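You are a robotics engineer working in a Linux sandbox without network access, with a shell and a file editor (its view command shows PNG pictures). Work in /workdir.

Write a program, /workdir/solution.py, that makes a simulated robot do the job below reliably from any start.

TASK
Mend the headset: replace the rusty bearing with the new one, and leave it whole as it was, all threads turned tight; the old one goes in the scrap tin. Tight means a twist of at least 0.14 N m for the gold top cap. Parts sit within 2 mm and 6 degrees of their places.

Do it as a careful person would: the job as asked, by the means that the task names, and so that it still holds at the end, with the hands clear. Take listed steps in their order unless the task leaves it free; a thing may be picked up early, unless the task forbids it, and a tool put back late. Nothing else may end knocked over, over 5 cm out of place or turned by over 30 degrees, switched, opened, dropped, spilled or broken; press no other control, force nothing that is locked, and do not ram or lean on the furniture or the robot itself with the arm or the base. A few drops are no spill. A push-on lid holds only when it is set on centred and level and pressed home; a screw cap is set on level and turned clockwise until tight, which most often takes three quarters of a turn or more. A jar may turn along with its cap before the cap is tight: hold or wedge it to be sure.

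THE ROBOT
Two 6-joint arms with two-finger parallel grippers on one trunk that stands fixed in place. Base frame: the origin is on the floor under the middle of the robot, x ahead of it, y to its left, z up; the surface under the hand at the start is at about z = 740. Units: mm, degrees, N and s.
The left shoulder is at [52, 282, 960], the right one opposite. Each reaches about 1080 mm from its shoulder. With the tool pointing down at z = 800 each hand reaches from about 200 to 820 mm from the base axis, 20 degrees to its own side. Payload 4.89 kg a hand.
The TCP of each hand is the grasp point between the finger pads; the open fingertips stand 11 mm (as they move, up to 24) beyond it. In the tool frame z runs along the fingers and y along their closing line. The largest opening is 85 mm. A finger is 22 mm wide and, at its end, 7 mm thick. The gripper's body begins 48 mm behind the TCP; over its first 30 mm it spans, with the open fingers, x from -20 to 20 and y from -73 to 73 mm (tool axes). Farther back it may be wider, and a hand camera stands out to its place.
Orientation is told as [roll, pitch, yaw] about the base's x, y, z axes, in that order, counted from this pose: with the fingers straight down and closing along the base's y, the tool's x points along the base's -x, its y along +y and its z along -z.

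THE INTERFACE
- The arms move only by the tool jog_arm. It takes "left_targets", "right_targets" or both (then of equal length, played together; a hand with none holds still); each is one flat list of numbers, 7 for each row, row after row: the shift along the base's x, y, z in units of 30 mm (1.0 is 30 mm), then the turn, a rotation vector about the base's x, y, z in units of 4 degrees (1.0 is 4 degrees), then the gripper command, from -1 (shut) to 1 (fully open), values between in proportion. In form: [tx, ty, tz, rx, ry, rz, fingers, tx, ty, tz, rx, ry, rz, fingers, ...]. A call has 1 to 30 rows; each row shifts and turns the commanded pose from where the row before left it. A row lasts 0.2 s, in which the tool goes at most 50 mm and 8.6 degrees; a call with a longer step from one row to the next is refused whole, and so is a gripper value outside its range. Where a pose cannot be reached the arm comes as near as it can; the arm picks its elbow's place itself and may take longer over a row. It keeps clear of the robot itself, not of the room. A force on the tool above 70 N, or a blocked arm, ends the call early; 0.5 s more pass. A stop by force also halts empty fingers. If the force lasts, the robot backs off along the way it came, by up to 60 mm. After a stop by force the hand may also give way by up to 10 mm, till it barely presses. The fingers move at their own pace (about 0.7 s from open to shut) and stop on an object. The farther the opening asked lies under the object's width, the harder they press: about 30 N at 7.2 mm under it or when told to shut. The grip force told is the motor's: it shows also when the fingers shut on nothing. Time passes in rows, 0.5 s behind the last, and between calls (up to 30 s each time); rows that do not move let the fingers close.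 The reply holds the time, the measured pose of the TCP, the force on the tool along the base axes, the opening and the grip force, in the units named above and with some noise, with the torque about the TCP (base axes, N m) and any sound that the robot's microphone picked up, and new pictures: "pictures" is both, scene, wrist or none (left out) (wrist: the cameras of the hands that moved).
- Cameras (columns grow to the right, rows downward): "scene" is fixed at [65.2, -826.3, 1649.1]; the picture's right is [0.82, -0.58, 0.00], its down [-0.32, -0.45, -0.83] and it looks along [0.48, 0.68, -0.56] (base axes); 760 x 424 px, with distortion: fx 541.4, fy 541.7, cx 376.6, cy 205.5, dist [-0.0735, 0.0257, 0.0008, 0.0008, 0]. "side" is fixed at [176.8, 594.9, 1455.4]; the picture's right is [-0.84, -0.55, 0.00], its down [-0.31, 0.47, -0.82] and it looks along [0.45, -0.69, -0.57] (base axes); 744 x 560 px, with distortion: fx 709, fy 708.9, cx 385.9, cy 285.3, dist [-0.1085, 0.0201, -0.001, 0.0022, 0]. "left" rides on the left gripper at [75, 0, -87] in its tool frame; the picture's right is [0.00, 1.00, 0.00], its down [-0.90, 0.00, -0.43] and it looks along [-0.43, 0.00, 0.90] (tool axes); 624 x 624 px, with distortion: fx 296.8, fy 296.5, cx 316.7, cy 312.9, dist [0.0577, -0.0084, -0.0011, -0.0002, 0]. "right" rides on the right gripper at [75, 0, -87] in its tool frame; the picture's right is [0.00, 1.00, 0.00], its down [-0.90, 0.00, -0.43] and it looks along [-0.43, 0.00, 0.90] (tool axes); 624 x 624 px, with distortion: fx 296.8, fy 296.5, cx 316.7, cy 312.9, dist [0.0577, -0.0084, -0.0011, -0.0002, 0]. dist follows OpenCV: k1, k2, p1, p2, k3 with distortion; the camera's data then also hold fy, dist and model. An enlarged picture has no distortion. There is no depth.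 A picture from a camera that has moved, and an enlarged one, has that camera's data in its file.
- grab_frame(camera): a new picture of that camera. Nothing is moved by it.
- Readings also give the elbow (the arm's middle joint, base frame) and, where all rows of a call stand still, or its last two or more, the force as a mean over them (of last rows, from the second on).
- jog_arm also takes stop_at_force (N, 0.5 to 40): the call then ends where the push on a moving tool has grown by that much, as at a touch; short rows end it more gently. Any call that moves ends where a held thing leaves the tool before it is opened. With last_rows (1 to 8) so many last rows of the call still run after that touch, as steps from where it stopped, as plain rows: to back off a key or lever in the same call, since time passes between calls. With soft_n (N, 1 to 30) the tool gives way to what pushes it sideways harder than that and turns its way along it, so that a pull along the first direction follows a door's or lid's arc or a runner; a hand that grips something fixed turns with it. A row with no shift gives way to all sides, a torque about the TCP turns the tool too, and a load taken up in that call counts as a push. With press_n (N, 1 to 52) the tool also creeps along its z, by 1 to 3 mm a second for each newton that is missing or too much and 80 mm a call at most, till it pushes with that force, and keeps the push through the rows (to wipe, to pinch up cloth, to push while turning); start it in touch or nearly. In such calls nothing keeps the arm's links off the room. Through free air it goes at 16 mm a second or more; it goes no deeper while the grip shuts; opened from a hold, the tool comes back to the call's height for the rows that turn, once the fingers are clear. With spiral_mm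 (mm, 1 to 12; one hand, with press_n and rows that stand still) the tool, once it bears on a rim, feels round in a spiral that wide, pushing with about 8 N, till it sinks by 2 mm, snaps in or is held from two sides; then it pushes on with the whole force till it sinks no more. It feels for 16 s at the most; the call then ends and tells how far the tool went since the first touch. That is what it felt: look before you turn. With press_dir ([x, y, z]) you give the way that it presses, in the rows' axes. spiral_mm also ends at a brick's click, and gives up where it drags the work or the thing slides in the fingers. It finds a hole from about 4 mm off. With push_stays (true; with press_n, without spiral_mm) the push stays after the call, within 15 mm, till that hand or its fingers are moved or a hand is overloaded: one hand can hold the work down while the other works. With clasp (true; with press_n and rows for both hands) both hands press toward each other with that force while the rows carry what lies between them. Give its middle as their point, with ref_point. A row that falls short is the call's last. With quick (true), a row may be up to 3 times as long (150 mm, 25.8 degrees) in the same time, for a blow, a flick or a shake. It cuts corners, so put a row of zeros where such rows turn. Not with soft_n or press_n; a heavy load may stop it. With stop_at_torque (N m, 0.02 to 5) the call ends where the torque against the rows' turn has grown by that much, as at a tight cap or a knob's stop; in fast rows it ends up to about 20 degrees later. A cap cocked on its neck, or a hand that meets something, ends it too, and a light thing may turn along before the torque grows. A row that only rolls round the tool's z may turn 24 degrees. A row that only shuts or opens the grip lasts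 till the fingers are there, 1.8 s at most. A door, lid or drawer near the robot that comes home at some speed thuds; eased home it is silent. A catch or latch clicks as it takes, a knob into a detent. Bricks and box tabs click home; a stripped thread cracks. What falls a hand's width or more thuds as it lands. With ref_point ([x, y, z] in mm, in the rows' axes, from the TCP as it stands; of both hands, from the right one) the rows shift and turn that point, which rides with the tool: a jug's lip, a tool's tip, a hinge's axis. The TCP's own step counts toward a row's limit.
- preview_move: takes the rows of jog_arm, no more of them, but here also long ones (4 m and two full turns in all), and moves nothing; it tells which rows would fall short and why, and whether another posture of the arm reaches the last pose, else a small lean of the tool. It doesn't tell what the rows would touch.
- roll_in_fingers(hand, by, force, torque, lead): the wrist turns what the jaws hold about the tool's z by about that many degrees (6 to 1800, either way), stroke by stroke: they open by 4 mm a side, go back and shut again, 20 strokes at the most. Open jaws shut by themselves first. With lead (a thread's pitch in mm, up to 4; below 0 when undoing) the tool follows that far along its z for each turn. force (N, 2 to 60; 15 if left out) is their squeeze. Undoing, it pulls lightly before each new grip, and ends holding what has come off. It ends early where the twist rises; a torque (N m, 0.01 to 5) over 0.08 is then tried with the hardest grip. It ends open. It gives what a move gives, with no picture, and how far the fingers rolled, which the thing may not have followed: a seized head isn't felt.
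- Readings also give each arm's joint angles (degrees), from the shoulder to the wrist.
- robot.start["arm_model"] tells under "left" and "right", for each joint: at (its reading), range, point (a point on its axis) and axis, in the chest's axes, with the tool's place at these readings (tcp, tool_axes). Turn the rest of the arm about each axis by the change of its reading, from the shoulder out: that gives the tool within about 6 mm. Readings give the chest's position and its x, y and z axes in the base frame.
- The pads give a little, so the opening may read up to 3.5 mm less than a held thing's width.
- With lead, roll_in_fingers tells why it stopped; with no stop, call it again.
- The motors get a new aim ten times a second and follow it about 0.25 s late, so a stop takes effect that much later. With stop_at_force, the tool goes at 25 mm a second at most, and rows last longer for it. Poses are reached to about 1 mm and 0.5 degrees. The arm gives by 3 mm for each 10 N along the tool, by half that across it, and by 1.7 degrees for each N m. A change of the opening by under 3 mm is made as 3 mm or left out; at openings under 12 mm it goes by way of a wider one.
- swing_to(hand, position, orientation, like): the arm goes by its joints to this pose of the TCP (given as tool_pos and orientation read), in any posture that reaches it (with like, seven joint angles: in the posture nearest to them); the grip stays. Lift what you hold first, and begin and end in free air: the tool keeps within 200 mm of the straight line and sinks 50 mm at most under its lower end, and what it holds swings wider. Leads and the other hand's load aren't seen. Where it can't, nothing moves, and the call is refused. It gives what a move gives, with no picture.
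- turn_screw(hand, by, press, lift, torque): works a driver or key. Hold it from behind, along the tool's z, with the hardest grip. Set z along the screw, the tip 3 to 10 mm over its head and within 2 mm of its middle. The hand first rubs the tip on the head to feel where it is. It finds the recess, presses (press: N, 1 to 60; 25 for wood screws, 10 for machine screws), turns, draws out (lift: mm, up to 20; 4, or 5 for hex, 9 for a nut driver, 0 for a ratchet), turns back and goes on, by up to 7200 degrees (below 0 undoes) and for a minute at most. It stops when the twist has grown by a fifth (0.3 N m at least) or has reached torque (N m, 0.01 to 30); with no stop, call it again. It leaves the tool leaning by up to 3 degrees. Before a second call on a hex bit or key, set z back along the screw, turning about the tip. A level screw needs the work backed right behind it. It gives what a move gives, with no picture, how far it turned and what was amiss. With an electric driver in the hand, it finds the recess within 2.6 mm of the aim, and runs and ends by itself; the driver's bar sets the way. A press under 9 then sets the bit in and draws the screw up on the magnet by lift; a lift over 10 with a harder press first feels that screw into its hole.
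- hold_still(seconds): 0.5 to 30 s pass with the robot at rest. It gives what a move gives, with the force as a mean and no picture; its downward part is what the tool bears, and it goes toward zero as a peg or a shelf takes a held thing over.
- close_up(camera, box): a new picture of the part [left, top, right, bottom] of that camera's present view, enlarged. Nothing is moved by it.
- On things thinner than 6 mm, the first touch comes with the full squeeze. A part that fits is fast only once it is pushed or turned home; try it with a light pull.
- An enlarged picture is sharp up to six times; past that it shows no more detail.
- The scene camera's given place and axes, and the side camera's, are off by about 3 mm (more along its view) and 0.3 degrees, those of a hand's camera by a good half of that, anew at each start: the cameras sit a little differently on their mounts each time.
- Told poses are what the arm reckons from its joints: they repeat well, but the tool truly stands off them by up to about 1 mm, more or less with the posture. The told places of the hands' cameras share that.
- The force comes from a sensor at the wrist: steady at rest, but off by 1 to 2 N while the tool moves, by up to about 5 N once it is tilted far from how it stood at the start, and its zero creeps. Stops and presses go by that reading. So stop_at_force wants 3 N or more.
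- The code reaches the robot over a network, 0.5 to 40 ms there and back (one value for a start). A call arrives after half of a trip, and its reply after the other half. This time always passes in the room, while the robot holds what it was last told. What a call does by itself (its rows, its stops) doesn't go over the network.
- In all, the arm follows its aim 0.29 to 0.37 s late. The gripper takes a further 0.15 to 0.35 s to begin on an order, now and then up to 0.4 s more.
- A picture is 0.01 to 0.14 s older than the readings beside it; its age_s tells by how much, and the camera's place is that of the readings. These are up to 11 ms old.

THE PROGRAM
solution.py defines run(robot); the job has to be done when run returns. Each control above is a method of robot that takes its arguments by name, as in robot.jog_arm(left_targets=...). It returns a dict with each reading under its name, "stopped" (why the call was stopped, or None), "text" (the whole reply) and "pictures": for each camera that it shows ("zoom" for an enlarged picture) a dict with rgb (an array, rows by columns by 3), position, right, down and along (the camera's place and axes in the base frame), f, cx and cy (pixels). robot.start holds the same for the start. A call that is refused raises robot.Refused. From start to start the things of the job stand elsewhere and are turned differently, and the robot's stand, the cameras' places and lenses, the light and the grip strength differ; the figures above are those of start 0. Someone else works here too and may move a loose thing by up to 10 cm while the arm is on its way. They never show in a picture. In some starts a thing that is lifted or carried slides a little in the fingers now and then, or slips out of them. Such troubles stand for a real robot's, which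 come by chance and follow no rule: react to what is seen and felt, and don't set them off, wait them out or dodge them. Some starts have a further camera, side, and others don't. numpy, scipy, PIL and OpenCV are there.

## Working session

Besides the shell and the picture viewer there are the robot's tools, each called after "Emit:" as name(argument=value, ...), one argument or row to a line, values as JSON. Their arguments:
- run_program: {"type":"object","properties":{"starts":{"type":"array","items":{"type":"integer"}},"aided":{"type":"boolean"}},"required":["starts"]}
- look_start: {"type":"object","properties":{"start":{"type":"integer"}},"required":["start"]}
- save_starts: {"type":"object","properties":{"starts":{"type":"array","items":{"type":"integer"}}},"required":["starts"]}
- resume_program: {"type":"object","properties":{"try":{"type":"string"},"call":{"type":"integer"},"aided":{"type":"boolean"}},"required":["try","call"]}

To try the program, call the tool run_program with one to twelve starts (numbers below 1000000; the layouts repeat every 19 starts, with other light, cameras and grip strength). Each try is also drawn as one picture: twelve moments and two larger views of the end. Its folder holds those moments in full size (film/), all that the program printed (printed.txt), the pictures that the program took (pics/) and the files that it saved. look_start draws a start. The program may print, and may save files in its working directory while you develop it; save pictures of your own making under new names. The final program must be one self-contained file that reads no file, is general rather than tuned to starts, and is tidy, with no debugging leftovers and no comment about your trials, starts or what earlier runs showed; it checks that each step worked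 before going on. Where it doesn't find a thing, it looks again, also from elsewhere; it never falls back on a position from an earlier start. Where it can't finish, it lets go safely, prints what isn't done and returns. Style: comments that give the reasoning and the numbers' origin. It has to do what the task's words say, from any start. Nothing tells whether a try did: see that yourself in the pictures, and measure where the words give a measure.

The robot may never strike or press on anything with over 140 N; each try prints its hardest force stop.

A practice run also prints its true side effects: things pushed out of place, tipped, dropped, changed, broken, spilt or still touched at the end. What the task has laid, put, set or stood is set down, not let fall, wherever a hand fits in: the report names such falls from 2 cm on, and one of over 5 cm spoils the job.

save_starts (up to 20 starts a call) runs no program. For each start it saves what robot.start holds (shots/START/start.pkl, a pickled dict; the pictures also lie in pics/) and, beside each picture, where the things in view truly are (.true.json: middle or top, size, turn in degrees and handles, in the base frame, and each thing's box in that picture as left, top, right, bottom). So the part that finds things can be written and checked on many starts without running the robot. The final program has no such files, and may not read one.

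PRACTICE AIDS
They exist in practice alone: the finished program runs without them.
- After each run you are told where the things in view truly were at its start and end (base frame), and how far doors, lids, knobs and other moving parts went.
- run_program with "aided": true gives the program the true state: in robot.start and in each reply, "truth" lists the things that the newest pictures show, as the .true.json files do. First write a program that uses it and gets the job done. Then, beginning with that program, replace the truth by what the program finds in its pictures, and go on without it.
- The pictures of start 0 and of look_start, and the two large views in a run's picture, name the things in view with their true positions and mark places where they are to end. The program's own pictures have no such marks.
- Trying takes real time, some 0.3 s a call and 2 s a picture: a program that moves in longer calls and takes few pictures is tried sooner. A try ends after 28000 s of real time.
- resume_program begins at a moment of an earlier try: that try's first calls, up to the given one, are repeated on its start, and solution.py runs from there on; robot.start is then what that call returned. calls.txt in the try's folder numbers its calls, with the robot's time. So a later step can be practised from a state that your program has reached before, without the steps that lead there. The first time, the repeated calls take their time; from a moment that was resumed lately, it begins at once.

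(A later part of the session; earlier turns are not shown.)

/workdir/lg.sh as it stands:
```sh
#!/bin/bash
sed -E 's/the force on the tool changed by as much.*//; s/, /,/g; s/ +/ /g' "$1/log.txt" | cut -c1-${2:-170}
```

View /workdir/runs/013_start4/film.png

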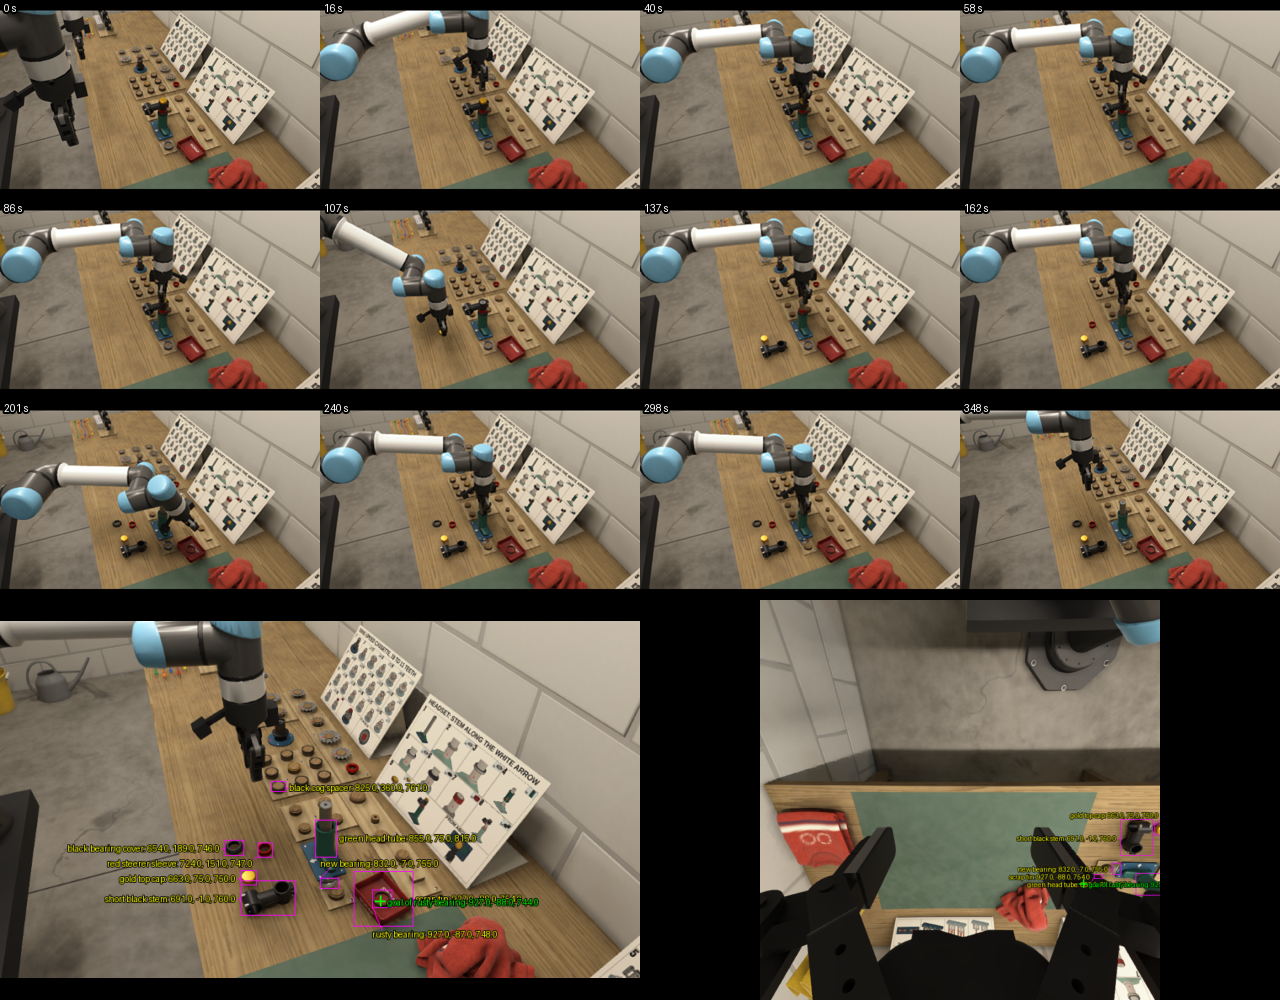

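```bash
cd /workdir && for s in 0 1 5 6 7 15 18; do echo "=== $s"; ./lg.sh runs/013_start$s 200 | grep -E 'RAISED|left the tool|thud|recover|check_grip (True|False)|False' | grep -v 'cap_is_caught' | cut -c1-190; done
```

```text
=== 0
 103.9 c68 < check_grip True v10 a1.00 grip <[ 0.8 0. -27.9] yaw0.0 tilt2.3> abs <[604.3 24.6 938.5] yaw-166.9 tilt2.5> TRUE [605. 25. 939.] yaw209.0 tilt0
 126.4 c80 < check_grip True v11 a0.96 grip <[ 1. 0. -9.3] yaw0.3 tilt2.2> abs <[605.9 25. 947.8] yaw0.6 tilt2.2> TRUE [605. 25.6 948. ] yaw1.0 tilt1
 145.3 c92 < check_grip True v12 a0.98 grip <[ 1. -0. -18.] yaw0.0 tilt1.1> abs <[605.9 24.6 935.5] yaw0.3 tilt1.1> TRUE [605. 25. 936.] yaw0.0 tilt0
 164.1 c104 < check_grip True v13 a0.79 grip <[ 2. 0. -20.2] yaw0.0 tilt1.7> abs <[606.5 25. 931.1] yaw0.3 tilt1.7> TRUE [605. 25. 934.] yaw0.0 tilt0
 188.5 c119 < check_grip True v14 a0.95 grip <[ 0.6 -0. -22.8] yaw0.0 tilt2.7> abs <[605.9 24.7 931.3] yaw0.3 tilt2.7> TRUE [605. 25. 932.] yaw0.0 tilt0
 210.8 c137 < check_grip True v18 a0.94 grip <[ -0.5 0. -22.4] yaw2.3 tilt0.4> abs <[587.8 -87.4 806.5] yaw2.6 tilt0.4> TRUE [588. -87. 807.] yaw0.0 tilt0
 212.9 c139 < check_grip True v19 a0.94 grip <[ -0.4 0. -22.5] yaw2.3 tilt0.6> abs <[605.3 -35.2 933.8] yaw2.6 tilt0.6> TRUE [605. -35. 934.] yaw0.0 tilt0
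 240.5 c157 < check_grip True v21 a0.97 grip <[ -0. 0. -18.3] yaw2.6 tilt0.2> abs <[401.8 -87.2 790.6] yaw2.4 tilt0.3> TRUE [402. -87. 791.] yaw0.0 tilt1
 243.4 c159 < check_grip True v22 a0.96 grip <[ -0.6 0. -17.3] yaw2.6 tilt0.9> abs <[605.3 -35.2 936.3] yaw2.4 tilt0.8> TRUE [606. -35. 936.] yaw0.0 tilt1
 272.6 c178 < check_grip True v24 a0.99 grip <[ -0.7 -0. -18.4] yaw-0.1 tilt0.5> abs <[496.3 133.8 791.5] yaw0.1 tilt0.2> TRUE [496. 134. 792.] yaw0.0 tilt0
 275.5 c180 < check_grip True v25 a0.98 grip <[ -0.5 -0. -18.7] yaw-0.1 tilt0.9> abs <[605.1 -35.7 936.8] yaw0.1 tilt0.6> TRUE [604. -36. 938.] yaw0.0 tilt0
 304.9 c198 < check_grip True v27 a0.96 grip <[-1.2 -0. -7.1] yaw-0.0 tilt0.8> abs <[452.4 27.6 802.2] yaw0.2 tilt0.7> TRUE [452. 27.6 804. ] yaw1.0 tilt0
 307.7 c200 < check_grip True v28 a0.96 grip <[-1.7 0. 0.7] yaw-0.1 tilt6.6> abs <[604.8 -35.2 957.8] yaw-0.4 tilt6.4> TRUE [604. -35. 952.] yaw0.0 tilt0
 316.1 c205 < slide_on False 
 333.2 c216 < check_grip True v31 a0.96 grip <[-0.7 0. -7.1] yaw0.2 tilt0.3> abs <[449.9 27.3 802.2] yaw0.3 tilt0.4> TRUE [449. 27. 805.] yaw0.0 tilt1
 334.7 c217 . r 10 [459.7,23.5,956.7] [0.2,0.1,0.1] F [0.6,0.1,0.8] Tz 0.0 w 0.0 j6 34.8 STOP stopped in row 5 (right hand): the held thing left the tool; the commanded pose is now the measu
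 334.7 c217 < bring_over RAISED Slipped()
 334.7 c217 < slide_on RAISED Slipped()
 334.7 c217 > recover stem
 355.2 c230 < recover 
 375.3 c242 < check_grip True v42 a0.93 grip <[ -0.6 0. -37.9] yaw-0.1 tilt3.2> abs <[538. -26.5 804.4] yaw-34.5 tilt3.1> TRUE [484.5 9.9 805. ] yaw146.0 tilt178
 386.3 c247 < slide_on False 
 399.6 c256 < check_grip True v44 a0.97 grip <[-1. 0. -6.9] yaw0.4 tilt0.3> abs <[453.5 27.9 802.1] yaw0.3 tilt0.6> TRUE [389. 28. 804.] yaw180.0 tilt180
 402.4 c258 < check_grip True v45 a0.96 grip <[-1.3 -0. -0.8] yaw0.4 tilt4.6> abs <[604.8 -34.8 956.6] yaw-0.2 tilt4.9> TRUE [540. -35. 953.] yaw180.0 tilt180
 431.8 c280 < check_grip True v48 a1.00 grip <[ -0.3 0. -25.4] yaw-0.9 tilt0.6> abs <[494.8 -77.5 794.4] yaw-0.9 tilt0.4> TRUE [495. -77. 795.] yaw20.0 tilt1
 434.1 c282 < check_grip True v49 a0.99 grip <[ 0.1 0. -26.2] yaw-0.9 tilt0.2> abs <[605.4 -35.1 942.1] yaw-0.9 tilt0.4> TRUE [605. -35. 943.] yaw20.0 tilt1
=== 1
 99.8 c74 < check_grip True v14 a1.00 grip <[ -0. -0. -25.8] yaw0.0 tilt0.9> abs <[ 904.4 -174.7 939.9] yaw172.3 tilt1.1> TRUE [ 905. -175. 940.] yaw210.0 tilt0
 121.3 c86 < check_grip True v15 a0.97 grip <[ 1.4 0. -5.8] yaw0.3 tilt4.2> abs <[ 906.1 -175.9 950.9] yaw0.7 tilt4.2> TRUE [ 905. -175.4 948. ] yaw1.0 tilt1
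 138.5 c98 < check_grip True v16 a0.98 grip <[ 0.4 0. -17.1] yaw0.0 tilt0.5> abs <[ 905.6 -175.4 935.6] yaw-0.1 tilt0.5> TRUE [ 905. -175. 936.] yaw0.0 tilt0
 157.3 c110 < check_grip True v17 a0.78 grip <[ 0.9 0. -19.2] yaw0.0 tilt0.3> abs <[ 905.9 -174.9 932.5] yaw-0.1 tilt0.4> TRUE [ 905. -175. 934.] yaw0.0 tilt0
 181.5 c125 < check_grip True v18 a0.96 grip <[ 0.2 -0. -22. ] yaw0.0 tilt2.4> abs <[ 905.5 -174.8 931.3] yaw-0.1 tilt2.4> TRUE [ 905. -175. 932.] yaw0.0 tilt0
 205.1 c143 < check_grip True v22 a0.93 grip <[ 0. -0. -21.4] yaw1.2 tilt0.3> abs <[ 887.7 -286.6 806.5] yaw1.3 tilt0.1> TRUE [ 888. -286. 807.] yaw0.0 tilt0
 207.2 c145 < check_grip True v23 a0.91 grip <[ -0. -0. -21.4] yaw1.2 tilt0.2> abs <[ 905.1 -235.5 934.4] yaw1.3 tilt0.1> TRUE [ 905. -235. 934.] yaw0.0 tilt0
 233.8 c163 < check_grip True v25 a0.97 grip <[ -0. 0. -17.] yaw0.5 tilt0.4> abs <[702.4 -60.1 790.9] yaw0.6 tilt0.5> TRUE [703. -60. 791.] yaw0.0 tilt0
 237.0 c165 < check_grip True v26 a0.96 grip <[ -0.4 -0. -16.3] yaw0.5 tilt0.7> abs <[ 904.9 -235.2 935.3] yaw0.6 tilt0.5> TRUE [ 905. -235. 935.] yaw0.0 tilt0
 265.8 c184 < check_grip True v28 a0.98 grip <[ -0.1 0. -16.9] yaw-0.2 tilt0.3> abs <[ 773.2 -100.3 792.9] yaw-0.3 tilt0.2> TRUE [ 773. -100. 793.] yaw0.0 tilt0
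 268.5 c186 < check_grip True v29 a0.99 grip <[ -0.1 0. -16.9] yaw-0.2 tilt0.3> abs <[ 905.3 -234.6 937. ] yaw-0.3 tilt0.1> TRUE [ 905. -235. 937.] yaw0.0 tilt0
 298.2 c204 < check_grip True v31 a0.96 grip <[-0.7 0. -7.7] yaw-0.0 tilt0.1> abs <[ 772.9 -250. 801.7] yaw0.4 tilt0.0> TRUE [ 772. -250. 804.] yaw0.0 tilt0
 300.8 c206 < check_grip True v32 a0.95 grip <[-1.1 0. -1.2] yaw-0.1 tilt4.8> abs <[ 904.7 -234.5 955.9] yaw0.3 tilt4.7> TRUE [ 904. -235. 952.] yaw0.0 tilt0
 329.4 c227 < check_grip True v35 a0.99 grip <[ -0.7 0. -24.7] yaw0.9 tilt1.3> abs <[ 712.3 -174.6 795.6] yaw0.7 tilt1.3> TRUE [ 713. -174. 795.] yaw38.0 tilt1
 332.4 c229 < check_grip True v36 a0.99 grip <[ 0.2 0. -26.2] yaw0.9 tilt0.3> abs <[ 906.2 -235.4 940.8] yaw0.7 tilt0.3> TRUE [ 905. -235. 942.] yaw38.0 tilt1
=== 5
 97.4 c70 < check_grip True v12 a1.00 grip <[ 0.4 -0. -26.5] yaw0.0 tilt0.0> abs <[705. 25.1 938.9] yaw143.4 tilt0.2> TRUE [705. 25. 939.] yaw209.0 tilt0
 118.7 c82 < check_grip True v13 a0.97 grip <[ 0.3 0. -5.8] yaw0.8 tilt4.6> abs <[705.5 24.8 951. ] yaw1.1 tilt4.7> TRUE [705. 25.6 948. ] yaw1.0 tilt1
 135.6 c94 < check_grip True v14 a0.98 grip <[ 1.2 0. -18.1] yaw0.0 tilt1.0> abs <[706.3 24.8 934.3] yaw-0.1 tilt0.8> TRUE [705. 25. 935.] yaw0.0 tilt0
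 155.1 c106 < check_grip True v15 a0.79 grip <[ 1.3 -0. -19.9] yaw0.0 tilt1.6> abs <[706.3 24.8 930.8] yaw-0.1 tilt1.4> TRUE [705. 25. 934.] yaw0.0 tilt0
 180.3 c121 < check_grip True v16 a0.94 grip <[ 0.3 0. -21.9] yaw0.0 tilt2.5> abs <[705.3 24.4 931.4] yaw-0.1 tilt2.4> TRUE [704. 25. 932.] yaw0.0 tilt0
 205.0 c139 < check_grip True v20 a0.96 grip <[ -0.2 0. -22.9] yaw-1.1 tilt0.0> abs <[687.6 -87. 806.3] yaw-0.8 tilt0.0> TRUE [688. -87. 806.] yaw0.0 tilt0
 207.7 c141 < check_grip True v21 a0.94 grip <[ -0.1 0. -23.2] yaw-1.1 tilt0.0> abs <[706.1 84.9 933.2] yaw-0.8 tilt0.0> TRUE [706. 85. 933.] yaw0.0 tilt0
 239.6 c161 < check_grip True v23 a0.98 grip <[ 0.5 -0. -18.2] yaw-1.1 tilt0.4> abs <[501. -92.2 790. ] yaw-0.8 tilt0.4> TRUE [501. -92. 790.] yaw0.0 tilt0
 242.8 c163 < check_grip True v24 a0.97 grip <[ 0.1 -0. -17.4] yaw-1.1 tilt0.4> abs <[705. 85.1 936.4] yaw-0.8 tilt0.5> TRUE [705. 85. 936.] yaw0.0 tilt0
 273.0 c182 < check_grip True v26 a0.99 grip <[ -1. -0. -17.6] yaw-0.2 tilt0.2> abs <[570.6 -51.8 792.1] yaw-0.4 tilt0.1> TRUE [570. -52. 792.] yaw0.0 tilt0
 275.8 c184 < check_grip True v27 a0.97 grip <[ -0.4 -0. -18.5] yaw-0.2 tilt0.6> abs <[705.7 84.6 936.2] yaw-0.4 tilt0.8> TRUE [704. 85. 937.] yaw0.0 tilt0
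 305.2 c202 < check_grip True v29 a0.96 grip <[ -0.4 0. -10.3] yaw-0.0 tilt0.4> abs <[571.2 98.9 802.3] yaw0.8 tilt0.5> TRUE [570. 99.6 804. ] yaw1.0 tilt0
 307.9 c204 < check_grip True v30 a0.95 grip <[-0.3 -0. -6. ] yaw0.1 tilt3.2> abs <[705.5 83.7 953.6] yaw0.4 tilt3.1> TRUE [704. 84. 952.] yaw0.0 tilt0
 337.1 c225 < check_grip True v33 a1.00 grip <[ -0.8 0. -25.3] yaw3.4 tilt1.4> abs <[510.6 22.9 794.7] yaw3.2 tilt1.6> TRUE [511. 23. 794.] yaw66.0 tilt0
 340.1 c227 < check_grip True v34 a1.00 grip <[ -0.1 -0. -26.6] yaw3.4 tilt0.8> abs <[706.1 84.3 941. ] yaw3.2 tilt0.9> TRUE [705. 85. 942.] yaw66.0 tilt0
=== 6
 99.4 c68 < check_grip True v10 a1.00 grip <[ 0.4 -0. -26.3] yaw0.0 tilt1.1> abs <[ 553.8 -224.7 940. ] yaw172.1 tilt0.9> TRUE [ 555. -225. 941.] yaw210.0 tilt1
 122.9 c80 < check_grip True v11 a0.95 grip <[ 1.2 0. -6.2] yaw0.9 tilt3.6> abs <[ 555.7 -225.1 950. ] yaw0.5 tilt3.6> TRUE [ 555. -224.4 948. ] yaw1.0 tilt1
 142.6 c92 < check_grip True v12 a0.98 grip <[ 0.7 0. -17.5] yaw0.0 tilt0.6> abs <[ 555.3 -224.9 935.3] yaw-0.3 tilt0.6> TRUE [ 555. -225. 936.] yaw0.0 tilt0
 162.3 c104 < check_grip True v13 a0.80 grip <[ 1.1 0. -19.3] yaw0.0 tilt0.6> abs <[ 556. -224.7 931.6] yaw-0.4 tilt0.5> TRUE [ 555. -225. 934.] yaw0.0 tilt0
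 188.0 c119 < check_grip True v14 a0.95 grip <[ 0.4 0. -22.4] yaw0.0 tilt2.9> abs <[ 555.4 -224.5 931.3] yaw-0.3 tilt3.0> TRUE [ 555. -225. 932.] yaw0.0 tilt0
 211.2 c137 < check_grip True v18 a0.93 grip <[ -0.2 0. -21.8] yaw0.3 tilt0.0> abs <[ 537.4 -337.1 806.4] yaw0.0 tilt0.1> TRUE [ 538. -337. 807.] yaw0.0 tilt0
 213.4 c139 < check_grip True v19 a0.93 grip <[ -0.2 -0. -21.8] yaw0.3 tilt0.1> abs <[ 554.5 -284.7 934.2] yaw0.0 tilt0.2> TRUE [ 555. -284. 935.] yaw0.0 tilt0
 245.6 c159 < check_grip True v21 a0.97 grip <[ -0. 0. -17.5] yaw2.5 tilt0.6> abs <[ 349.9 -339.3 790.4] yaw2.5 tilt0.4> TRUE [ 350. -340. 790.] yaw0.0 tilt0
 248.6 c161 < check_grip True v22 a0.97 grip <[ -0.5 0. -16.9] yaw2.5 tilt0.2> abs <[ 555. -285.2 935.4] yaw2.5 tilt0.3> TRUE [ 556. -285. 935.] yaw0.0 tilt0
 279.4 c180 < check_grip True v24 a0.99 grip <[ -0.4 -0. -17.5] yaw0.3 tilt0.4> abs <[ 421. -299.9 792.5] yaw0.2 tilt0.1> TRUE [ 421. -300. 793.] yaw0.0 tilt0
 282.0 c182 < check_grip True v25 a0.98 grip <[ -0.1 -0. -19.5] yaw0.3 tilt0.3> abs <[ 555.1 -285.3 934.7] yaw0.2 tilt0.1> TRUE [ 555. -285. 936.] yaw1.0 tilt0
 317.3 c203 < check_grip True v28 a0.95 grip <[-0.4 0. -7.3] yaw0.4 tilt0.3> abs <[ 422.4 -149.5 802. ] yaw0.7 tilt0.2> TRUE [ 422. -149.4 805. ] yaw1.0 tilt0
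 320.2 c205 < check_grip True v29 a0.94 grip <[-1. 0. 0.6] yaw0.3 tilt5.5> abs <[ 554.4 -285.2 957.1] yaw-0.3 tilt5.4> TRUE [ 554. -285. 952.] yaw0.0 tilt0
 351.6 c227 < check_grip True v32 a0.99 grip <[ -1. 0. -25.2] yaw-1.0 tilt0.8> abs <[ 359.7 -224.4 795.3] yaw-0.7 tilt0.9> TRUE [ 360. -225. 795.] yaw38.0 tilt1
 354.5 c229 < check_grip True v33 a1.00 grip <[ -0.3 0. -26.4] yaw-1.0 tilt0.7> abs <[ 555.7 -284.5 940.9] yaw-0.7 tilt0.7> TRUE [ 555. -284. 942.] yaw38.0 tilt1
=== 7
 99.0 c68 < check_grip True v11 a0.99 grip <[ 0.3 0. -26.8] yaw0.0 tilt0.9> abs <[654.2 375.5 939.6] yaw173.7 tilt1.0> TRUE [655. 375. 940.] yaw209.0 tilt0
 121.2 c80 < check_grip True v12 a0.97 grip <[ 1.7 -0. -6.5] yaw0.7 tilt4.1> abs <[655.5 375.7 950.1] yaw0.8 tilt4.1> TRUE [655. 375.6 948. ] yaw1.0 tilt0
 139.7 c92 < check_grip True v13 a0.98 grip <[ 0.8 0. -17.7] yaw0.0 tilt1.2> abs <[655.3 375.4 934.7] yaw0.1 tilt0.9> TRUE [655. 375. 936.] yaw0.0 tilt0
 159.1 c104 < check_grip True v14 a0.79 grip <[ 0.6 0. -18.4] yaw0.0 tilt0.6> abs <[655.6 375.7 932.7] yaw0.1 tilt0.7> TRUE [655. 375. 934.] yaw0.0 tilt0
 184.2 c119 < check_grip True v15 a0.95 grip <[ 0.5 -0. -22.7] yaw0.0 tilt2.6> abs <[655.1 375.3 931.1] yaw0.1 tilt2.5> TRUE [655. 375. 932.] yaw0.0 tilt0
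 208.9 c137 < check_grip True v19 a0.89 grip <[ -0.4 -0. -21.4] yaw0.6 tilt0.3> abs <[637.3 263.5 806.7] yaw1.0 tilt0.0> TRUE [638. 263. 807.] yaw0.0 tilt0
 211.7 c139 < check_grip True v20 a0.90 grip <[ -0.2 -0. -21.7] yaw0.6 tilt0.4> abs <[655.1 435.9 933.6] yaw1.0 tilt0.2> TRUE [655. 435. 934.] yaw0.0 tilt0
 239.5 c157 < check_grip True v22 a0.97 grip <[ -0.1 -0. -17.6] yaw-0.9 tilt0.7> abs <[453.2 261.2 790.4] yaw-0.8 tilt0.8> TRUE [454. 261. 791.] yaw0.0 tilt0
 242.7 c159 < check_grip True v23 a0.97 grip <[ -0.1 -0. -17.4] yaw-0.9 tilt0.6> abs <[655. 436.1 936.1] yaw-0.8 tilt0.6> TRUE [655. 435. 936.] yaw0.0 tilt0
 272.5 c178 < check_grip True v25 a0.98 grip <[ 0.7 0. -17.6] yaw0.7 tilt0.2> abs <[523.8 301. 791.8] yaw1.1 tilt0.2> TRUE [524. 301. 792.] yaw0.0 tilt0
 275.2 c180 < check_grip True v26 a0.97 grip <[ 1.1 0. -18.2] yaw0.7 tilt0.7> abs <[654.8 435.8 937.2] yaw1.0 tilt0.5> TRUE [654. 435. 938.] yaw0.0 tilt0
 310.0 c201 < check_grip True v29 a0.96 grip <[-0.7 -0. -9.1] yaw-0.1 tilt1.0> abs <[523.7 450.7 799.9] yaw0.7 tilt1.1> TRUE [523. 450.6 804. ] yaw1.0 tilt0
 312.6 c203 < check_grip True v30 a0.95 grip <[-0.8 -0. -3.6] yaw-0.0 tilt3.2> abs <[655. 435.2 955.3] yaw0.3 tilt3.0> TRUE [654. 434. 954.] yaw0.0 tilt0
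 342.4 c224 < check_grip True v33 a0.99 grip <[ -0.3 0. -26.6] yaw-1.5 tilt0.4> abs <[463.3 375.9 793.9] yaw-1.2 tilt0.6> TRUE [463. 376. 794.] yaw36.0 tilt1
 345.4 c226 < check_grip True v34 a0.99 grip <[ -0. 0. -27.2] yaw-1.5 tilt1.2> abs <[655.5 435.8 941.9] yaw-1.2 tilt1.4> TRUE [655. 435. 943.] yaw36.0 tilt1
=== 15
 8.3 c7 < see_tin False v5 a0.63 None [([426.0,-217.0,744.0],-129.0),([426.0,-217.0,754.0],-129.0)]
 98.0 c71 < check_grip True v12 a1.00 grip <[ 0.6 0. -26.9] yaw0.0 tilt1.6> abs <[ 554.9 -224.6 939.9] yaw171.6 tilt1.6> TRUE [ 555. -225. 940.] yaw210.0 tilt0
 119.5 c83 < check_grip True v13 a0.97 grip <[ 0.4 0. -5.7] yaw0.2 tilt4.0> abs <[ 556.2 -225.1 951.5] yaw0.3 tilt4.2> TRUE [ 555. -224.4 948. ] yaw1.0 tilt1
 138.6 c95 < check_grip True v14 a0.98 grip <[ 0.5 -0. -17.2] yaw0.0 tilt0.3> abs <[ 555.8 -224.8 936.9] yaw0.1 tilt0.5> TRUE [ 555. -225. 936.] yaw0.0 tilt0
 157.3 c107 < check_grip True v15 a0.79 grip <[ 1.7 -0. -20.2] yaw0.0 tilt1.7> abs <[ 556.8 -225.1 931.8] yaw-0.5 tilt1.6> TRUE [ 555. -225. 934.] yaw0.0 tilt0
 180.8 c122 < check_grip True v16 a0.92 grip <[ 0.2 0. -21.9] yaw0.0 tilt2.7> abs <[ 555. -224.8 932. ] yaw-0.5 tilt2.6> TRUE [ 555. -225. 932.] yaw0.0 tilt0
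 184.4 c125 . r 3 [424.4,-214.3,816.0] [0.0,0.2,-0.5] F [0.3,0.1,-0.4] Tz 0.03 w 4.5 j6 11.2 STOP stopped in row 3 (right hand): the held thing left the tool; the commanded pose is now the m
 184.4 c125 < set_down RAISED Slipped()
 184.4 c125 < scrap RAISED Slipped()
 184.4 c125 > recover rusty bearing
 199.8 c146 < recover 
 211.4 c157 < check_grip True v35 a0.86 grip <[ 1.3 -0. -22.7] yaw15.0 tilt6.2> abs <[ 425.7 -229.2 793.3] yaw-0.3 tilt6.0> TRUE [ 424. -229. 793.] yaw0.0 tilt0
 234.0 c174 . r 4 [538.6,-336.9,829.9] [0.1,-0.2,-0.2] F [0.1,-0.6,-0.5] Tz 0.02 w 30.0 j6 -6.0 STOP stopped in row 4 (right hand): the held thing left the tool; the commanded pose is now th
 234.0 c174 < pick_up RAISED Slipped()
 234.0 c174 > recover new bearing
 239.0 c179 < recover 
 248.0 c187 < check_grip True v42 a0.94 grip <[ -0.1 0. -25. ] yaw0.2 tilt0.4> abs <[ 538.2 -337.9 804.5] yaw0.0 tilt0.2> TRUE [ 538. -338. 803.] yaw0.0 tilt0
 248.7 c188 . r 7 [537.7,-337.5,837.8] [0.1,-0.3,-0.2] F [-0.2,1.2,-0.6] Tz 0.02 w 0.0 j6 -6.1 STOP stopped in row 1 (right hand): the held thing left the tool; the commanded pose is now the
 248.7 c188 < bring_over RAISED Slipped()
 248.7 c188 < slide_on RAISED Slipped()
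 248.7 c188 > recover new bearing
 253.5 c193 < recover 
 262.6 c200 < pick_up RAISED Slipped()
 262.6 c200 > recover new bearing
 287.9 c227 < recover RAISED Failure('the new bearing slipped and is nowhere to be seen')
 287.9 c227 < carry RAISED Failure('the new bearing slipped and is nowhere to be seen')
=== 18
 93.9 c68 < check_grip True v10 a1.00 grip <[ -0.1 0. -26. ] yaw0.0 tilt0.8> abs <[555.3 74.9 941.1] yaw142.6 tilt0.6> TRUE [555. 75. 940.] yaw209.0 tilt0
 114.5 c80 < check_grip True v11 a0.96 grip <[ 0.7 0. -6.4] yaw0.2 tilt3.9> abs <[556.1 75.3 950.5] yaw0.5 tilt4.0> TRUE [555. 75.6 948. ] yaw1.0 tilt1
 133.8 c92 < check_grip True v12 a0.98 grip <[ 0.3 0. -18.4] yaw0.0 tilt0.7> abs <[555.6 75.2 934.7] yaw0.2 tilt0.6> TRUE [555. 75. 935.] yaw0.0 tilt0
 153.3 c104 < check_grip True v13 a0.78 grip <[ 1.4 0. -19.9] yaw0.0 tilt1.0> abs <[556.4 75.4 931.7] yaw0.2 tilt0.9> TRUE [555. 75. 934.] yaw0.0 tilt0
 177.6 c119 < check_grip True v14 a0.96 grip <[ 0.6 0. -22.3] yaw0.0 tilt2.0> abs <[555.6 74.9 931.8] yaw0.2 tilt1.9> TRUE [555. 75. 932.] yaw0.0 tilt0
 200.0 c137 < check_grip True v18 a0.91 grip <[ -0.4 0. -22. ] yaw-1.0 tilt0.0> abs <[538.3 -37.5 807.2] yaw-0.8 tilt0.1> TRUE [538. -37. 807.] yaw0.0 tilt0
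 202.8 c139 < check_grip True v19 a0.91 grip <[ -0.2 0. -22.2] yaw-1.0 tilt0.1> abs <[555.6 135.7 934.2] yaw-0.8 tilt0.1> TRUE [555. 135. 934.] yaw0.0 tilt0
 229.5 c157 < check_grip True v21 a0.94 grip <[ 0.1 -0. -20.4] yaw9.7 tilt1.3> abs <[ 553.6 -155.5 788.6] yaw9.5 tilt1.2> TRUE [ 553. -156. 788.] yaw0.0 tilt1
 232.9 c159 < check_grip True v22 a0.97 grip <[ -0.4 0. -19.6] yaw9.7 tilt0.8> abs <[555.3 135.6 936.8] yaw9.5 tilt0.7> TRUE [555. 135. 936.] yaw0.0 tilt1
 261.3 c177 < check_grip True v24 a0.96 grip <[ 0.9 0. -19.8] yaw0.1 tilt0.6> abs <[ 440.3 -123.7 790.9] yaw-0.1 tilt0.8> TRUE [ 439. -124. 792.] yaw1.0 tilt0
 264.7 c179 < check_grip True v25 a0.98 grip <[ 0.5 0. -19.3] yaw0.1 tilt0.4> abs <[555.2 135.3 938.6] yaw-0.1 tilt0.6> TRUE [554. 135. 939.] yaw1.0 tilt0
 298.7 c198 < check_grip True v27 a0.94 grip <[-1.3 0. -7. ] yaw-0.0 tilt0.2> abs <[355.6 189.6 802.5] yaw0.2 tilt0.3> TRUE [355. 189. 805.] yaw0.0 tilt0
 301.6 c200 < check_grip True v28 a0.96 grip <[-1. 0. -3.3] yaw0.1 tilt3.0> abs <[555.6 134.7 954.2] yaw-0.0 tilt2.9> TRUE [554. 135. 953.] yaw0.0 tilt0
 330.1 c221 < check_grip True v31 a1.00 grip <[ -0.7 -0. -24.6] yaw4.8 tilt1.3> abs <[448.9 181.3 796.2] yaw4.9 tilt1.0> TRUE [449. 181. 795.] yaw67.0 tilt0
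 332.4 c223 < check_grip True v32 a1.00 grip <[ 0.2 -0. -26.2] yaw4.8 tilt0.5> abs <[557. 135.2 941.8] yaw4.9 tilt0.3> TRUE [556. 135. 942.] yaw67.0 tilt0
```

```bash
cd /workdir && ./lg.sh runs/013_start15 230 | sed -n '/c174 /,$p' | grep -v '> ' | head -90; cat ov.py
```

```text
 234.0 c174 . r 4 [538.6,-336.9,829.9] [0.1,-0.2,-0.2] F [0.1,-0.6,-0.5] Tz 0.02 w 30.0 j6 -6.0 STOP stopped in row 4 (right hand): the held thing left the tool; the commanded pose is now the measured one
 234.0 c174 < pick_up RAISED Slipped()
 235.4 c175 . r 1 [538.6,-336.9,829.9] [0.1,-0.2,-0.2] F [0.0,-0.6,-0.3] Tz 0.02 w 54.8 j6 -6.0 
 237.0 c176 . r 5 [538.6,-336.9,829.9] [0.1,-0.2,-0.2] F [0.3,-0.7,-0.3] Tz 0.01 w 54.8 j6 -6.0 
 239.0 c177 . r 7 [518.4,-336.6,1051.4] [0.1,-0.4,-0.3] F [-0.2,0.4,-0.1] Tz 0.03 w 54.8 j6 -6.2 
 239.0 c179 < recover 
 241.4 c180 . r 7 [538.0,-338.1,831.9] [0.1,-0.2,-0.2] F [-0.6,0.5,0.5] Tz 0.03 w 54.8 j6 -6.2 
 242.4 c182 . r 1 [538.1,-338.0,829.7] [0.1,-0.2,-0.2] F [-0.2,0.5,0.1] Tz 0.04 w 54.8 j6 -6.2 
 243.2 c183 . r 1 [538.0,-337.9,797.8] [0.1,-0.2,-0.2] F [0.2,0.6,0.5] Tz 0.03 w 54.8 j6 -6.1 
 244.8 c184 . r 5 {'stop_at_force': 5} [538.3,-337.9,784.9] [0.1,-0.2,-0.2] F [-0.1,0.4,0.0] Tz 0.02 w 54.8 j6 -6.1 
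 246.6 c185 . r 1 [538.3,-337.8,785.0] [0.1,-0.2,-0.2] F [0.0,0.2,0.2] Tz 0.03 w 41.2 j6 -6.1 
 248.0 c186 . r 4 [538.2,-337.9,829.5] [0.1,-0.2,-0.2] F [0.6,0.8,-0.7] Tz 0.0 w 39.5 j6 -6.1 
 248.0 c186 < pick_up 
 248.7 c188 . r 7 [537.7,-337.5,837.8] [0.1,-0.3,-0.2] F [-0.2,1.2,-0.6] Tz 0.02 w 0.0 j6 -6.1 STOP stopped in row 1 (right hand): the held thing left the tool; the commanded pose is now the measured one
 248.7 c188 < bring_over RAISED Slipped()
 248.7 c188 < slide_on RAISED Slipped()
 250.1 c189 . r 1 [537.9,-337.6,837.4] [0.1,-0.2,-0.2] F [0.2,0.4,0.0] Tz 0.02 w 55.5 j6 -6.1 
 251.7 c190 . r 5 [537.9,-337.6,837.5] [0.1,-0.2,-0.2] F [0.3,0.5,-0.2] Tz 0.02 w 55.5 j6 -6.1 
 253.5 c191 . r 6 [518.1,-338.0,1051.2] [0.1,-0.3,-0.2] F [-0.1,0.6,0.1] Tz 0.02 w 55.5 j6 -6.4 
 253.5 c193 < recover 
 255.9 c194 . r 7 [554.3,-392.1,812.4] [0.1,-0.1,-0.2] F [0.3,0.5,0.4] Tz 0.01 w 55.5 j6 -12.3 
 257.0 c196 . r 1 [555.4,-393.0,811.1] [0.1,-0.2,-0.2] F [-0.2,0.6,0.4] Tz 0.03 w 55.5 j6 -12.4 
 257.8 c197 . r 1 [555.3,-392.4,780.1] [0.1,-0.2,-0.2] F [0.0,0.6,0.7] Tz 0.02 w 55.5 j6 -12.3 
 259.6 c198 . r 5 {'stop_at_force': 5} [555.9,-393.1,767.9] [0.1,-0.2,-0.3] F [0.2,-0.3,0.3] Tz 0.03 w 55.2 j6 -12.4 STOP stopped in row 5 (right hand): 
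 260.4 c199 . r 1 [556.1,-392.8,770.5] [0.1,-0.2,-0.2] F [0.2,0.4,0.4] Tz 0.02 w 55.5 j6 -12.4 
 262.6 c200 . r 1 [556.3,-392.6,770.0] [0.1,-0.4,-0.2] F [0.4,0.1,-0.4] Tz 0.02 w 0.0 j6 -12.3 
 262.6 c200 < pick_up RAISED Slipped()
 264.1 c201 . r 1 [556.0,-392.5,769.8] [0.1,-0.4,-0.2] F [-0.1,0.3,-0.3] Tz 0.03 w 54.8 j6 -12.3 
 265.6 c202 . r 5 [556.0,-392.4,769.9] [0.1,-0.4,-0.2] F [0.2,0.1,0.0] Tz 0.02 w 54.8 j6 -12.3 
 267.9 c203 . r 8 [535.6,-392.6,1050.6] [0.1,-0.5,-0.3] F [0.2,0.2,-0.7] Tz 0.01 w 54.8 j6 -12.9 
 269.4 c205 . r 4 [536.5,-532.8,1051.1] [0.3,-0.4,-0.2] F [0.6,0.7,-0.2] Tz 0.02 w 54.8 j6 -29.2 
 271.7 c207 . r 8 [536.7,-251.9,1051.4] [-0.1,-0.4,-0.3] F [0.3,0.0,-0.4] Tz 0.02 w 54.8 j6 4.4 
 273.6 c209 . r 6 [385.9,-393.2,1050.5] [0.3,-0.5,-0.3] F [0.9,0.9,0.1] Tz 0.02 w 54.8 j6 -19.6 
 275.7 c211 . r 7 [647.1,-392.7,1051.2] [0.1,-0.2,-0.2] F [-0.2,0.5,-0.2] Tz 0.03 w 54.8 j6 -10.3 
 277.9 c213 . r 3 [536.4,-393.3,1051.0] [0.1,-0.4,-0.3] F [0.4,0.9,-0.3] Tz 0.02 w 54.8 j6 -12.9 
 279.4 c215 . r 4 [536.6,-532.8,1051.0] [0.3,-0.4,-0.2] F [0.1,0.8,0.3] Tz 0.01 w 54.8 j6 -29.2 
 282.9 c218 . r 8 [536.7,-252.7,1050.5] [0.1,-0.4,-0.3] F [0.3,0.2,0.6] Tz 0.02 w 54.8 j6 4.1 
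 285.5 c222 . r 6 [386.4,-392.1,1050.2] [0.3,-0.5,-0.3] F [0.3,0.4,-0.1] Tz 0.03 w 54.8 j6 -19.4 
 287.9 c224 . r 7 [646.4,-392.1,1050.4] [0.1,-0.3,-0.2] F [0.1,0.1,-0.4] Tz 0.01 w 54.8 j6 -10.3 
 287.9 c227 < recover RAISED Failure('the new bearing slipped and is nowhere to be seen')
 287.9 c227 < carry RAISED Failure('the new bearing slipped and is nowhere to be seen')
 289.9 c228 . r 1 [645.9,-392.3,1050.6] [0.1,-0.4,-0.2] F [0.4,0.9,-0.2] Tz 0.01 w 62.8 j6 -10.3 
 291.3 c229 . r 4 [646.4,-392.2,980.8] [0.1,-0.4,-0.2] F [0.0,0.7,0.2] Tz 0.03 w 62.8 j6 -10.3 
 293.5 c230 . r 8 [404.5,-225.7,1070.5] [0.0,-0.5,-0.3] F [0.7,0.3,-0.2] Tz 0.01 w 62.8 j6 10.0 
 293.5 c230 < withdraw 
# ov.py rundir cols size n1 n2 ... : overlays of the best/last fit of each view
import sys,pickle,os,glob
from main import *
import main
SH={s.colour:s for s in [p.shape for p in (CAP,STEM,SLEEVE,COVER,RUSTY,NEW)]+[TIN]}
def load(d,n):
    r=pickle.load(open(f'{d}/v{n:03d}.pkl','rb')); p=r['pic']; p['rgb']=cv2.imdecode(p['png'],1)
    v=View(p,Pose(r['place'],Rotation.from_quat(r['quat'])),r['wood'],r['hidden']); v.n=n; v.truth=r['truth']
    v.rgb=cv2.undistort(p['rgb'],lens(p),np.array(p['dist'])) if 'dist' in p else p['rgb']
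    return v
def draw(v,shape=None,pose=None,size=400,text=''):
    im=v.rgb.copy(); im[v.clear==0]=im[v.clear==0]//2+np.uint8([0,0,70])
    if shape:
        e=cv2.morphologyEx(v.mask(shape.colour),cv2.MORPH_GRADIENT,np.ones((2,2),np.uint8))>0; im[e]=(255,0,255)
        if pose:
          for b in list(shape.bodies)+list(shape.bore):
            cv2.polylines(im,[cv2.convexHull((v.project(pose.apply(b))*16).astype(np.int32))],True,(0,255,0),1,cv2.LINE_AA,4)
    im=cv2.resize(im,(size,size),interpolation=cv2.INTER_AREA)[...,::-1].copy(); cv2.putText(im,text,(3,14),0,0.5,(0,255,255),1); return im
def sheet(ims,cols,out='v/a.png'):
    while len(ims)%cols: ims.append(ims[0]*0)
    cv2.imwrite(out,np.vstack([np.hstack(ims[i:i+cols]) for i in range(0,len(ims),cols)]))
if __name__=='__main__':
    d,cols,size=sys.argv[1],int(sys.argv[2]),int(sys.argv[3]); F=[l.split() for l in open(d+'/fits.txt')]
    ns=[]
    for a in sys.argv[4:]: ns+=list(range(int(a.split('-')[0]),int(a.split('-')[-1])+1))
    ims=[]
    for n in ns or range(1,len(glob.glob(d+'/v*.pkl'))+1):
        if not os.path.exists(f'{d}/v{n:03d}.pkl'): continue
        v=load(d,n); f=[x for x in F if int(x[0])==n]
        if f:
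            x=max(f,key=lambda x:float(x[-1])); q=np.array(x[3:],float); ims.append(draw(v,SH[x[1]],Pose(q[:3],Rotation.from_quat(q[3:7])),size,f'{n} {x[1]} {x[-1]}'))
        else: ims.append(draw(v,size=size,text=str(n)))
    sheet(ims,cols)
```

```bash
cd /workdir && ./lg.sh runs/013_start15 230 | sed -n '/c174 /,$p' | grep -E 'recognise|plan_grasp|locate' | grep '<' | head -30; grep -E "recognise" runs/013_start15/log.txt | tail -22 | cut -c1-200; python3 ov.py runs/013_start15 4 480 40-47
```

```text
 239.0 c179 < recognise (<[ 538.1 -338. 764.3] yaw-1.3 tilt0.0> 0.93) v40 TRUE [ 538. -338. 762.] yaw-1.0 tilt0
 239.0 c179 > plan_grasp new bearing <[ 538.1 -338. 764.3] yaw-1.3 tilt0.0>
 239.0 c179 < plan_grasp (<[ 538.1 -338. 786.2] yaw-0.3 tilt0.0> 55) 
 241.4 c181 < recognise (<[ 538.3 -337.8 762.9] yaw0.0 tilt0.0> 0.94) v41 TRUE [ 538. -338. 762.] yaw-1.0 tilt0
 241.4 c181 < locate <[ 538.3 -337.8 762.9] yaw0.0 tilt0.0> 
 241.4 c181 > plan_grasp new bearing <[ 538.3 -337.8 762.9] yaw0.0 tilt0.0>
 241.4 c181 < plan_grasp (<[ 538.3 -337.8 784.8] yaw-0.3 tilt0.0> 55) 
 253.5 c193 < recognise (<[ 555. -392.8 744.8] yaw-1.1 tilt0.0> 0.92) v44 TRUE [ 555. -392. 744.] yaw224.0 tilt180
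 253.5 c193 > plan_grasp new bearing <[ 555. -392.8 744.8] yaw-1.1 tilt0.0>
 253.5 c193 < plan_grasp (<[ 555. -392.8 766.8] yaw-0.3 tilt0.0> 55) 
 255.9 c195 < recognise (<[ 555.4 -392.4 744.8] yaw-0.4 tilt0.0> 0.95) v45 TRUE [ 555. -392. 744.] yaw224.0 tilt180
 255.9 c195 < locate <[ 555.4 -392.4 744.8] yaw-0.4 tilt0.0> 
 255.9 c195 > plan_grasp new bearing <[ 555.4 -392.4 744.8] yaw-0.4 tilt0.0>
 255.9 c195 < plan_grasp (<[ 555.4 -392.4 766.8] yaw-0.3 tilt0.0> 55) 
 279.4 c217 < recognise (<[ 911.9 -551.3 544.1] yaw135.9 tilt39.7> 0.00) v53 TRUE [ 559. -393. 744.] yaw227.0 tilt180
 282.9 c220 < recognise (<[ 713.2 -526.4 827.8] yaw0.3 tilt0.0> 0.00) v55 TRUE [ 559. -393. 744.] yaw227.0 tilt180
 282.9 c221 < recognise (<[ 645.8 -504.5 845.2] yaw-55.2 tilt35.9> 0.00) v56 TRUE [ 559. -393. 744.] yaw227.0 tilt180
 287.9 c226 < recognise (<[ 684. -563.1 773. ] yaw-1.9 tilt46.2> 0.24) v59 TRUE [ 559. -393. 744.] yaw227.0 tilt180
 287.9 c227 < recognise (<[ 743.4 -557.1 762.4] yaw-14.3 tilt46.9> 0.22) v60 TRUE [ 559. -393. 744.] yaw227.0 tilt180
 204.8 c150     > recognise rusty bearing [ 424.3 -228.3  751.3]
 204.8 c151     < recognise (<[ 424.5 -228.3  750.8] yaw-0.3 tilt0.0> 0.94) v34 TRUE [ 425. -229.  748.] yaw-1.0 tilt0
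 227.1 c168     > recognise new bearing [ 535.1 -335.7  765.6]
 227.1 c169     < recognise (<[ 538.4 -337.   762.9] yaw1.9 tilt0.0> 0.95) v38 TRUE [ 538. -337.  762.] yaw0.0 tilt0
 239.0 c178    > recognise new bearing [ 553.2 -344.3  748.8]
 239.0 c179    < recognise (<[ 538.1 -338.   764.3] yaw-1.3 tilt0.0> 0.93) v40 TRUE [ 538. -338.  762.] yaw-1.0 tilt0
 241.4 c180     > recognise new bearing [ 538.1 -338.   768.3]
 241.4 c181     < recognise (<[ 538.3 -337.8  762.9] yaw0.0 tilt0.0> 0.94) v41 TRUE [ 538. -338.  762.] yaw-1.0 tilt0
 253.5 c192    > recognise new bearing [ 552.3 -392.9  748.8]
 253.5 c193    < recognise (<[ 555.  -392.8  744.8] yaw-1.1 tilt0.0> 0.92) v44 TRUE [ 555. -392.  744.] yaw224.0 tilt180
 255.9 c194     > recognise new bearing [ 555.  -392.8  748.8]
 255.9 c195     < recognise (<[ 555.4 -392.4  744.8] yaw-0.4 tilt0.0> 0.95) v45 TRUE [ 555. -392.  744.] yaw224.0 tilt180
 279.4 c216    > recognise new bearing [ 758.9 -552.   748.8]
 279.4 c217    < recognise (<[ 911.9 -551.3  544.1] yaw135.9 tilt39.7> 0.00) v53 TRUE [ 559. -393.  744.] yaw227.0 tilt180
 282.9 c219    > recognise new bearing [ 758.9 -602.   748.8]
 282.9 c220    < recognise (<[ 713.2 -526.4  827.8] yaw0.3 tilt0.0> 0.00) v55 TRUE [ 559. -393.  744.] yaw227.0 tilt180
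 282.9 c220    > recognise new bearing [ 690.9 -602.   748.8]
 282.9 c221    < recognise (<[ 645.8 -504.5  845.2] yaw-55.2 tilt35.9> 0.00) v56 TRUE [ 559. -393.  744.] yaw227.0 tilt180
 287.9 c225    > recognise new bearing [ 678.9 -586.   748.8]
 287.9 c226    < recognise (<[ 684.  -563.1  773. ] yaw-1.9 tilt46.2> 0.24) v59 TRUE [ 559. -393.  744.] yaw227.0 tilt180
 287.9 c226    > recognise new bearing [ 740.9 -576.   748.8]
 287.9 c227    < recognise (<[ 743.4 -557.1  762.4] yaw-14.3 tilt46.9> 0.22) v60 TRUE [ 559. -393.  744.] yaw227.0 tilt180
```

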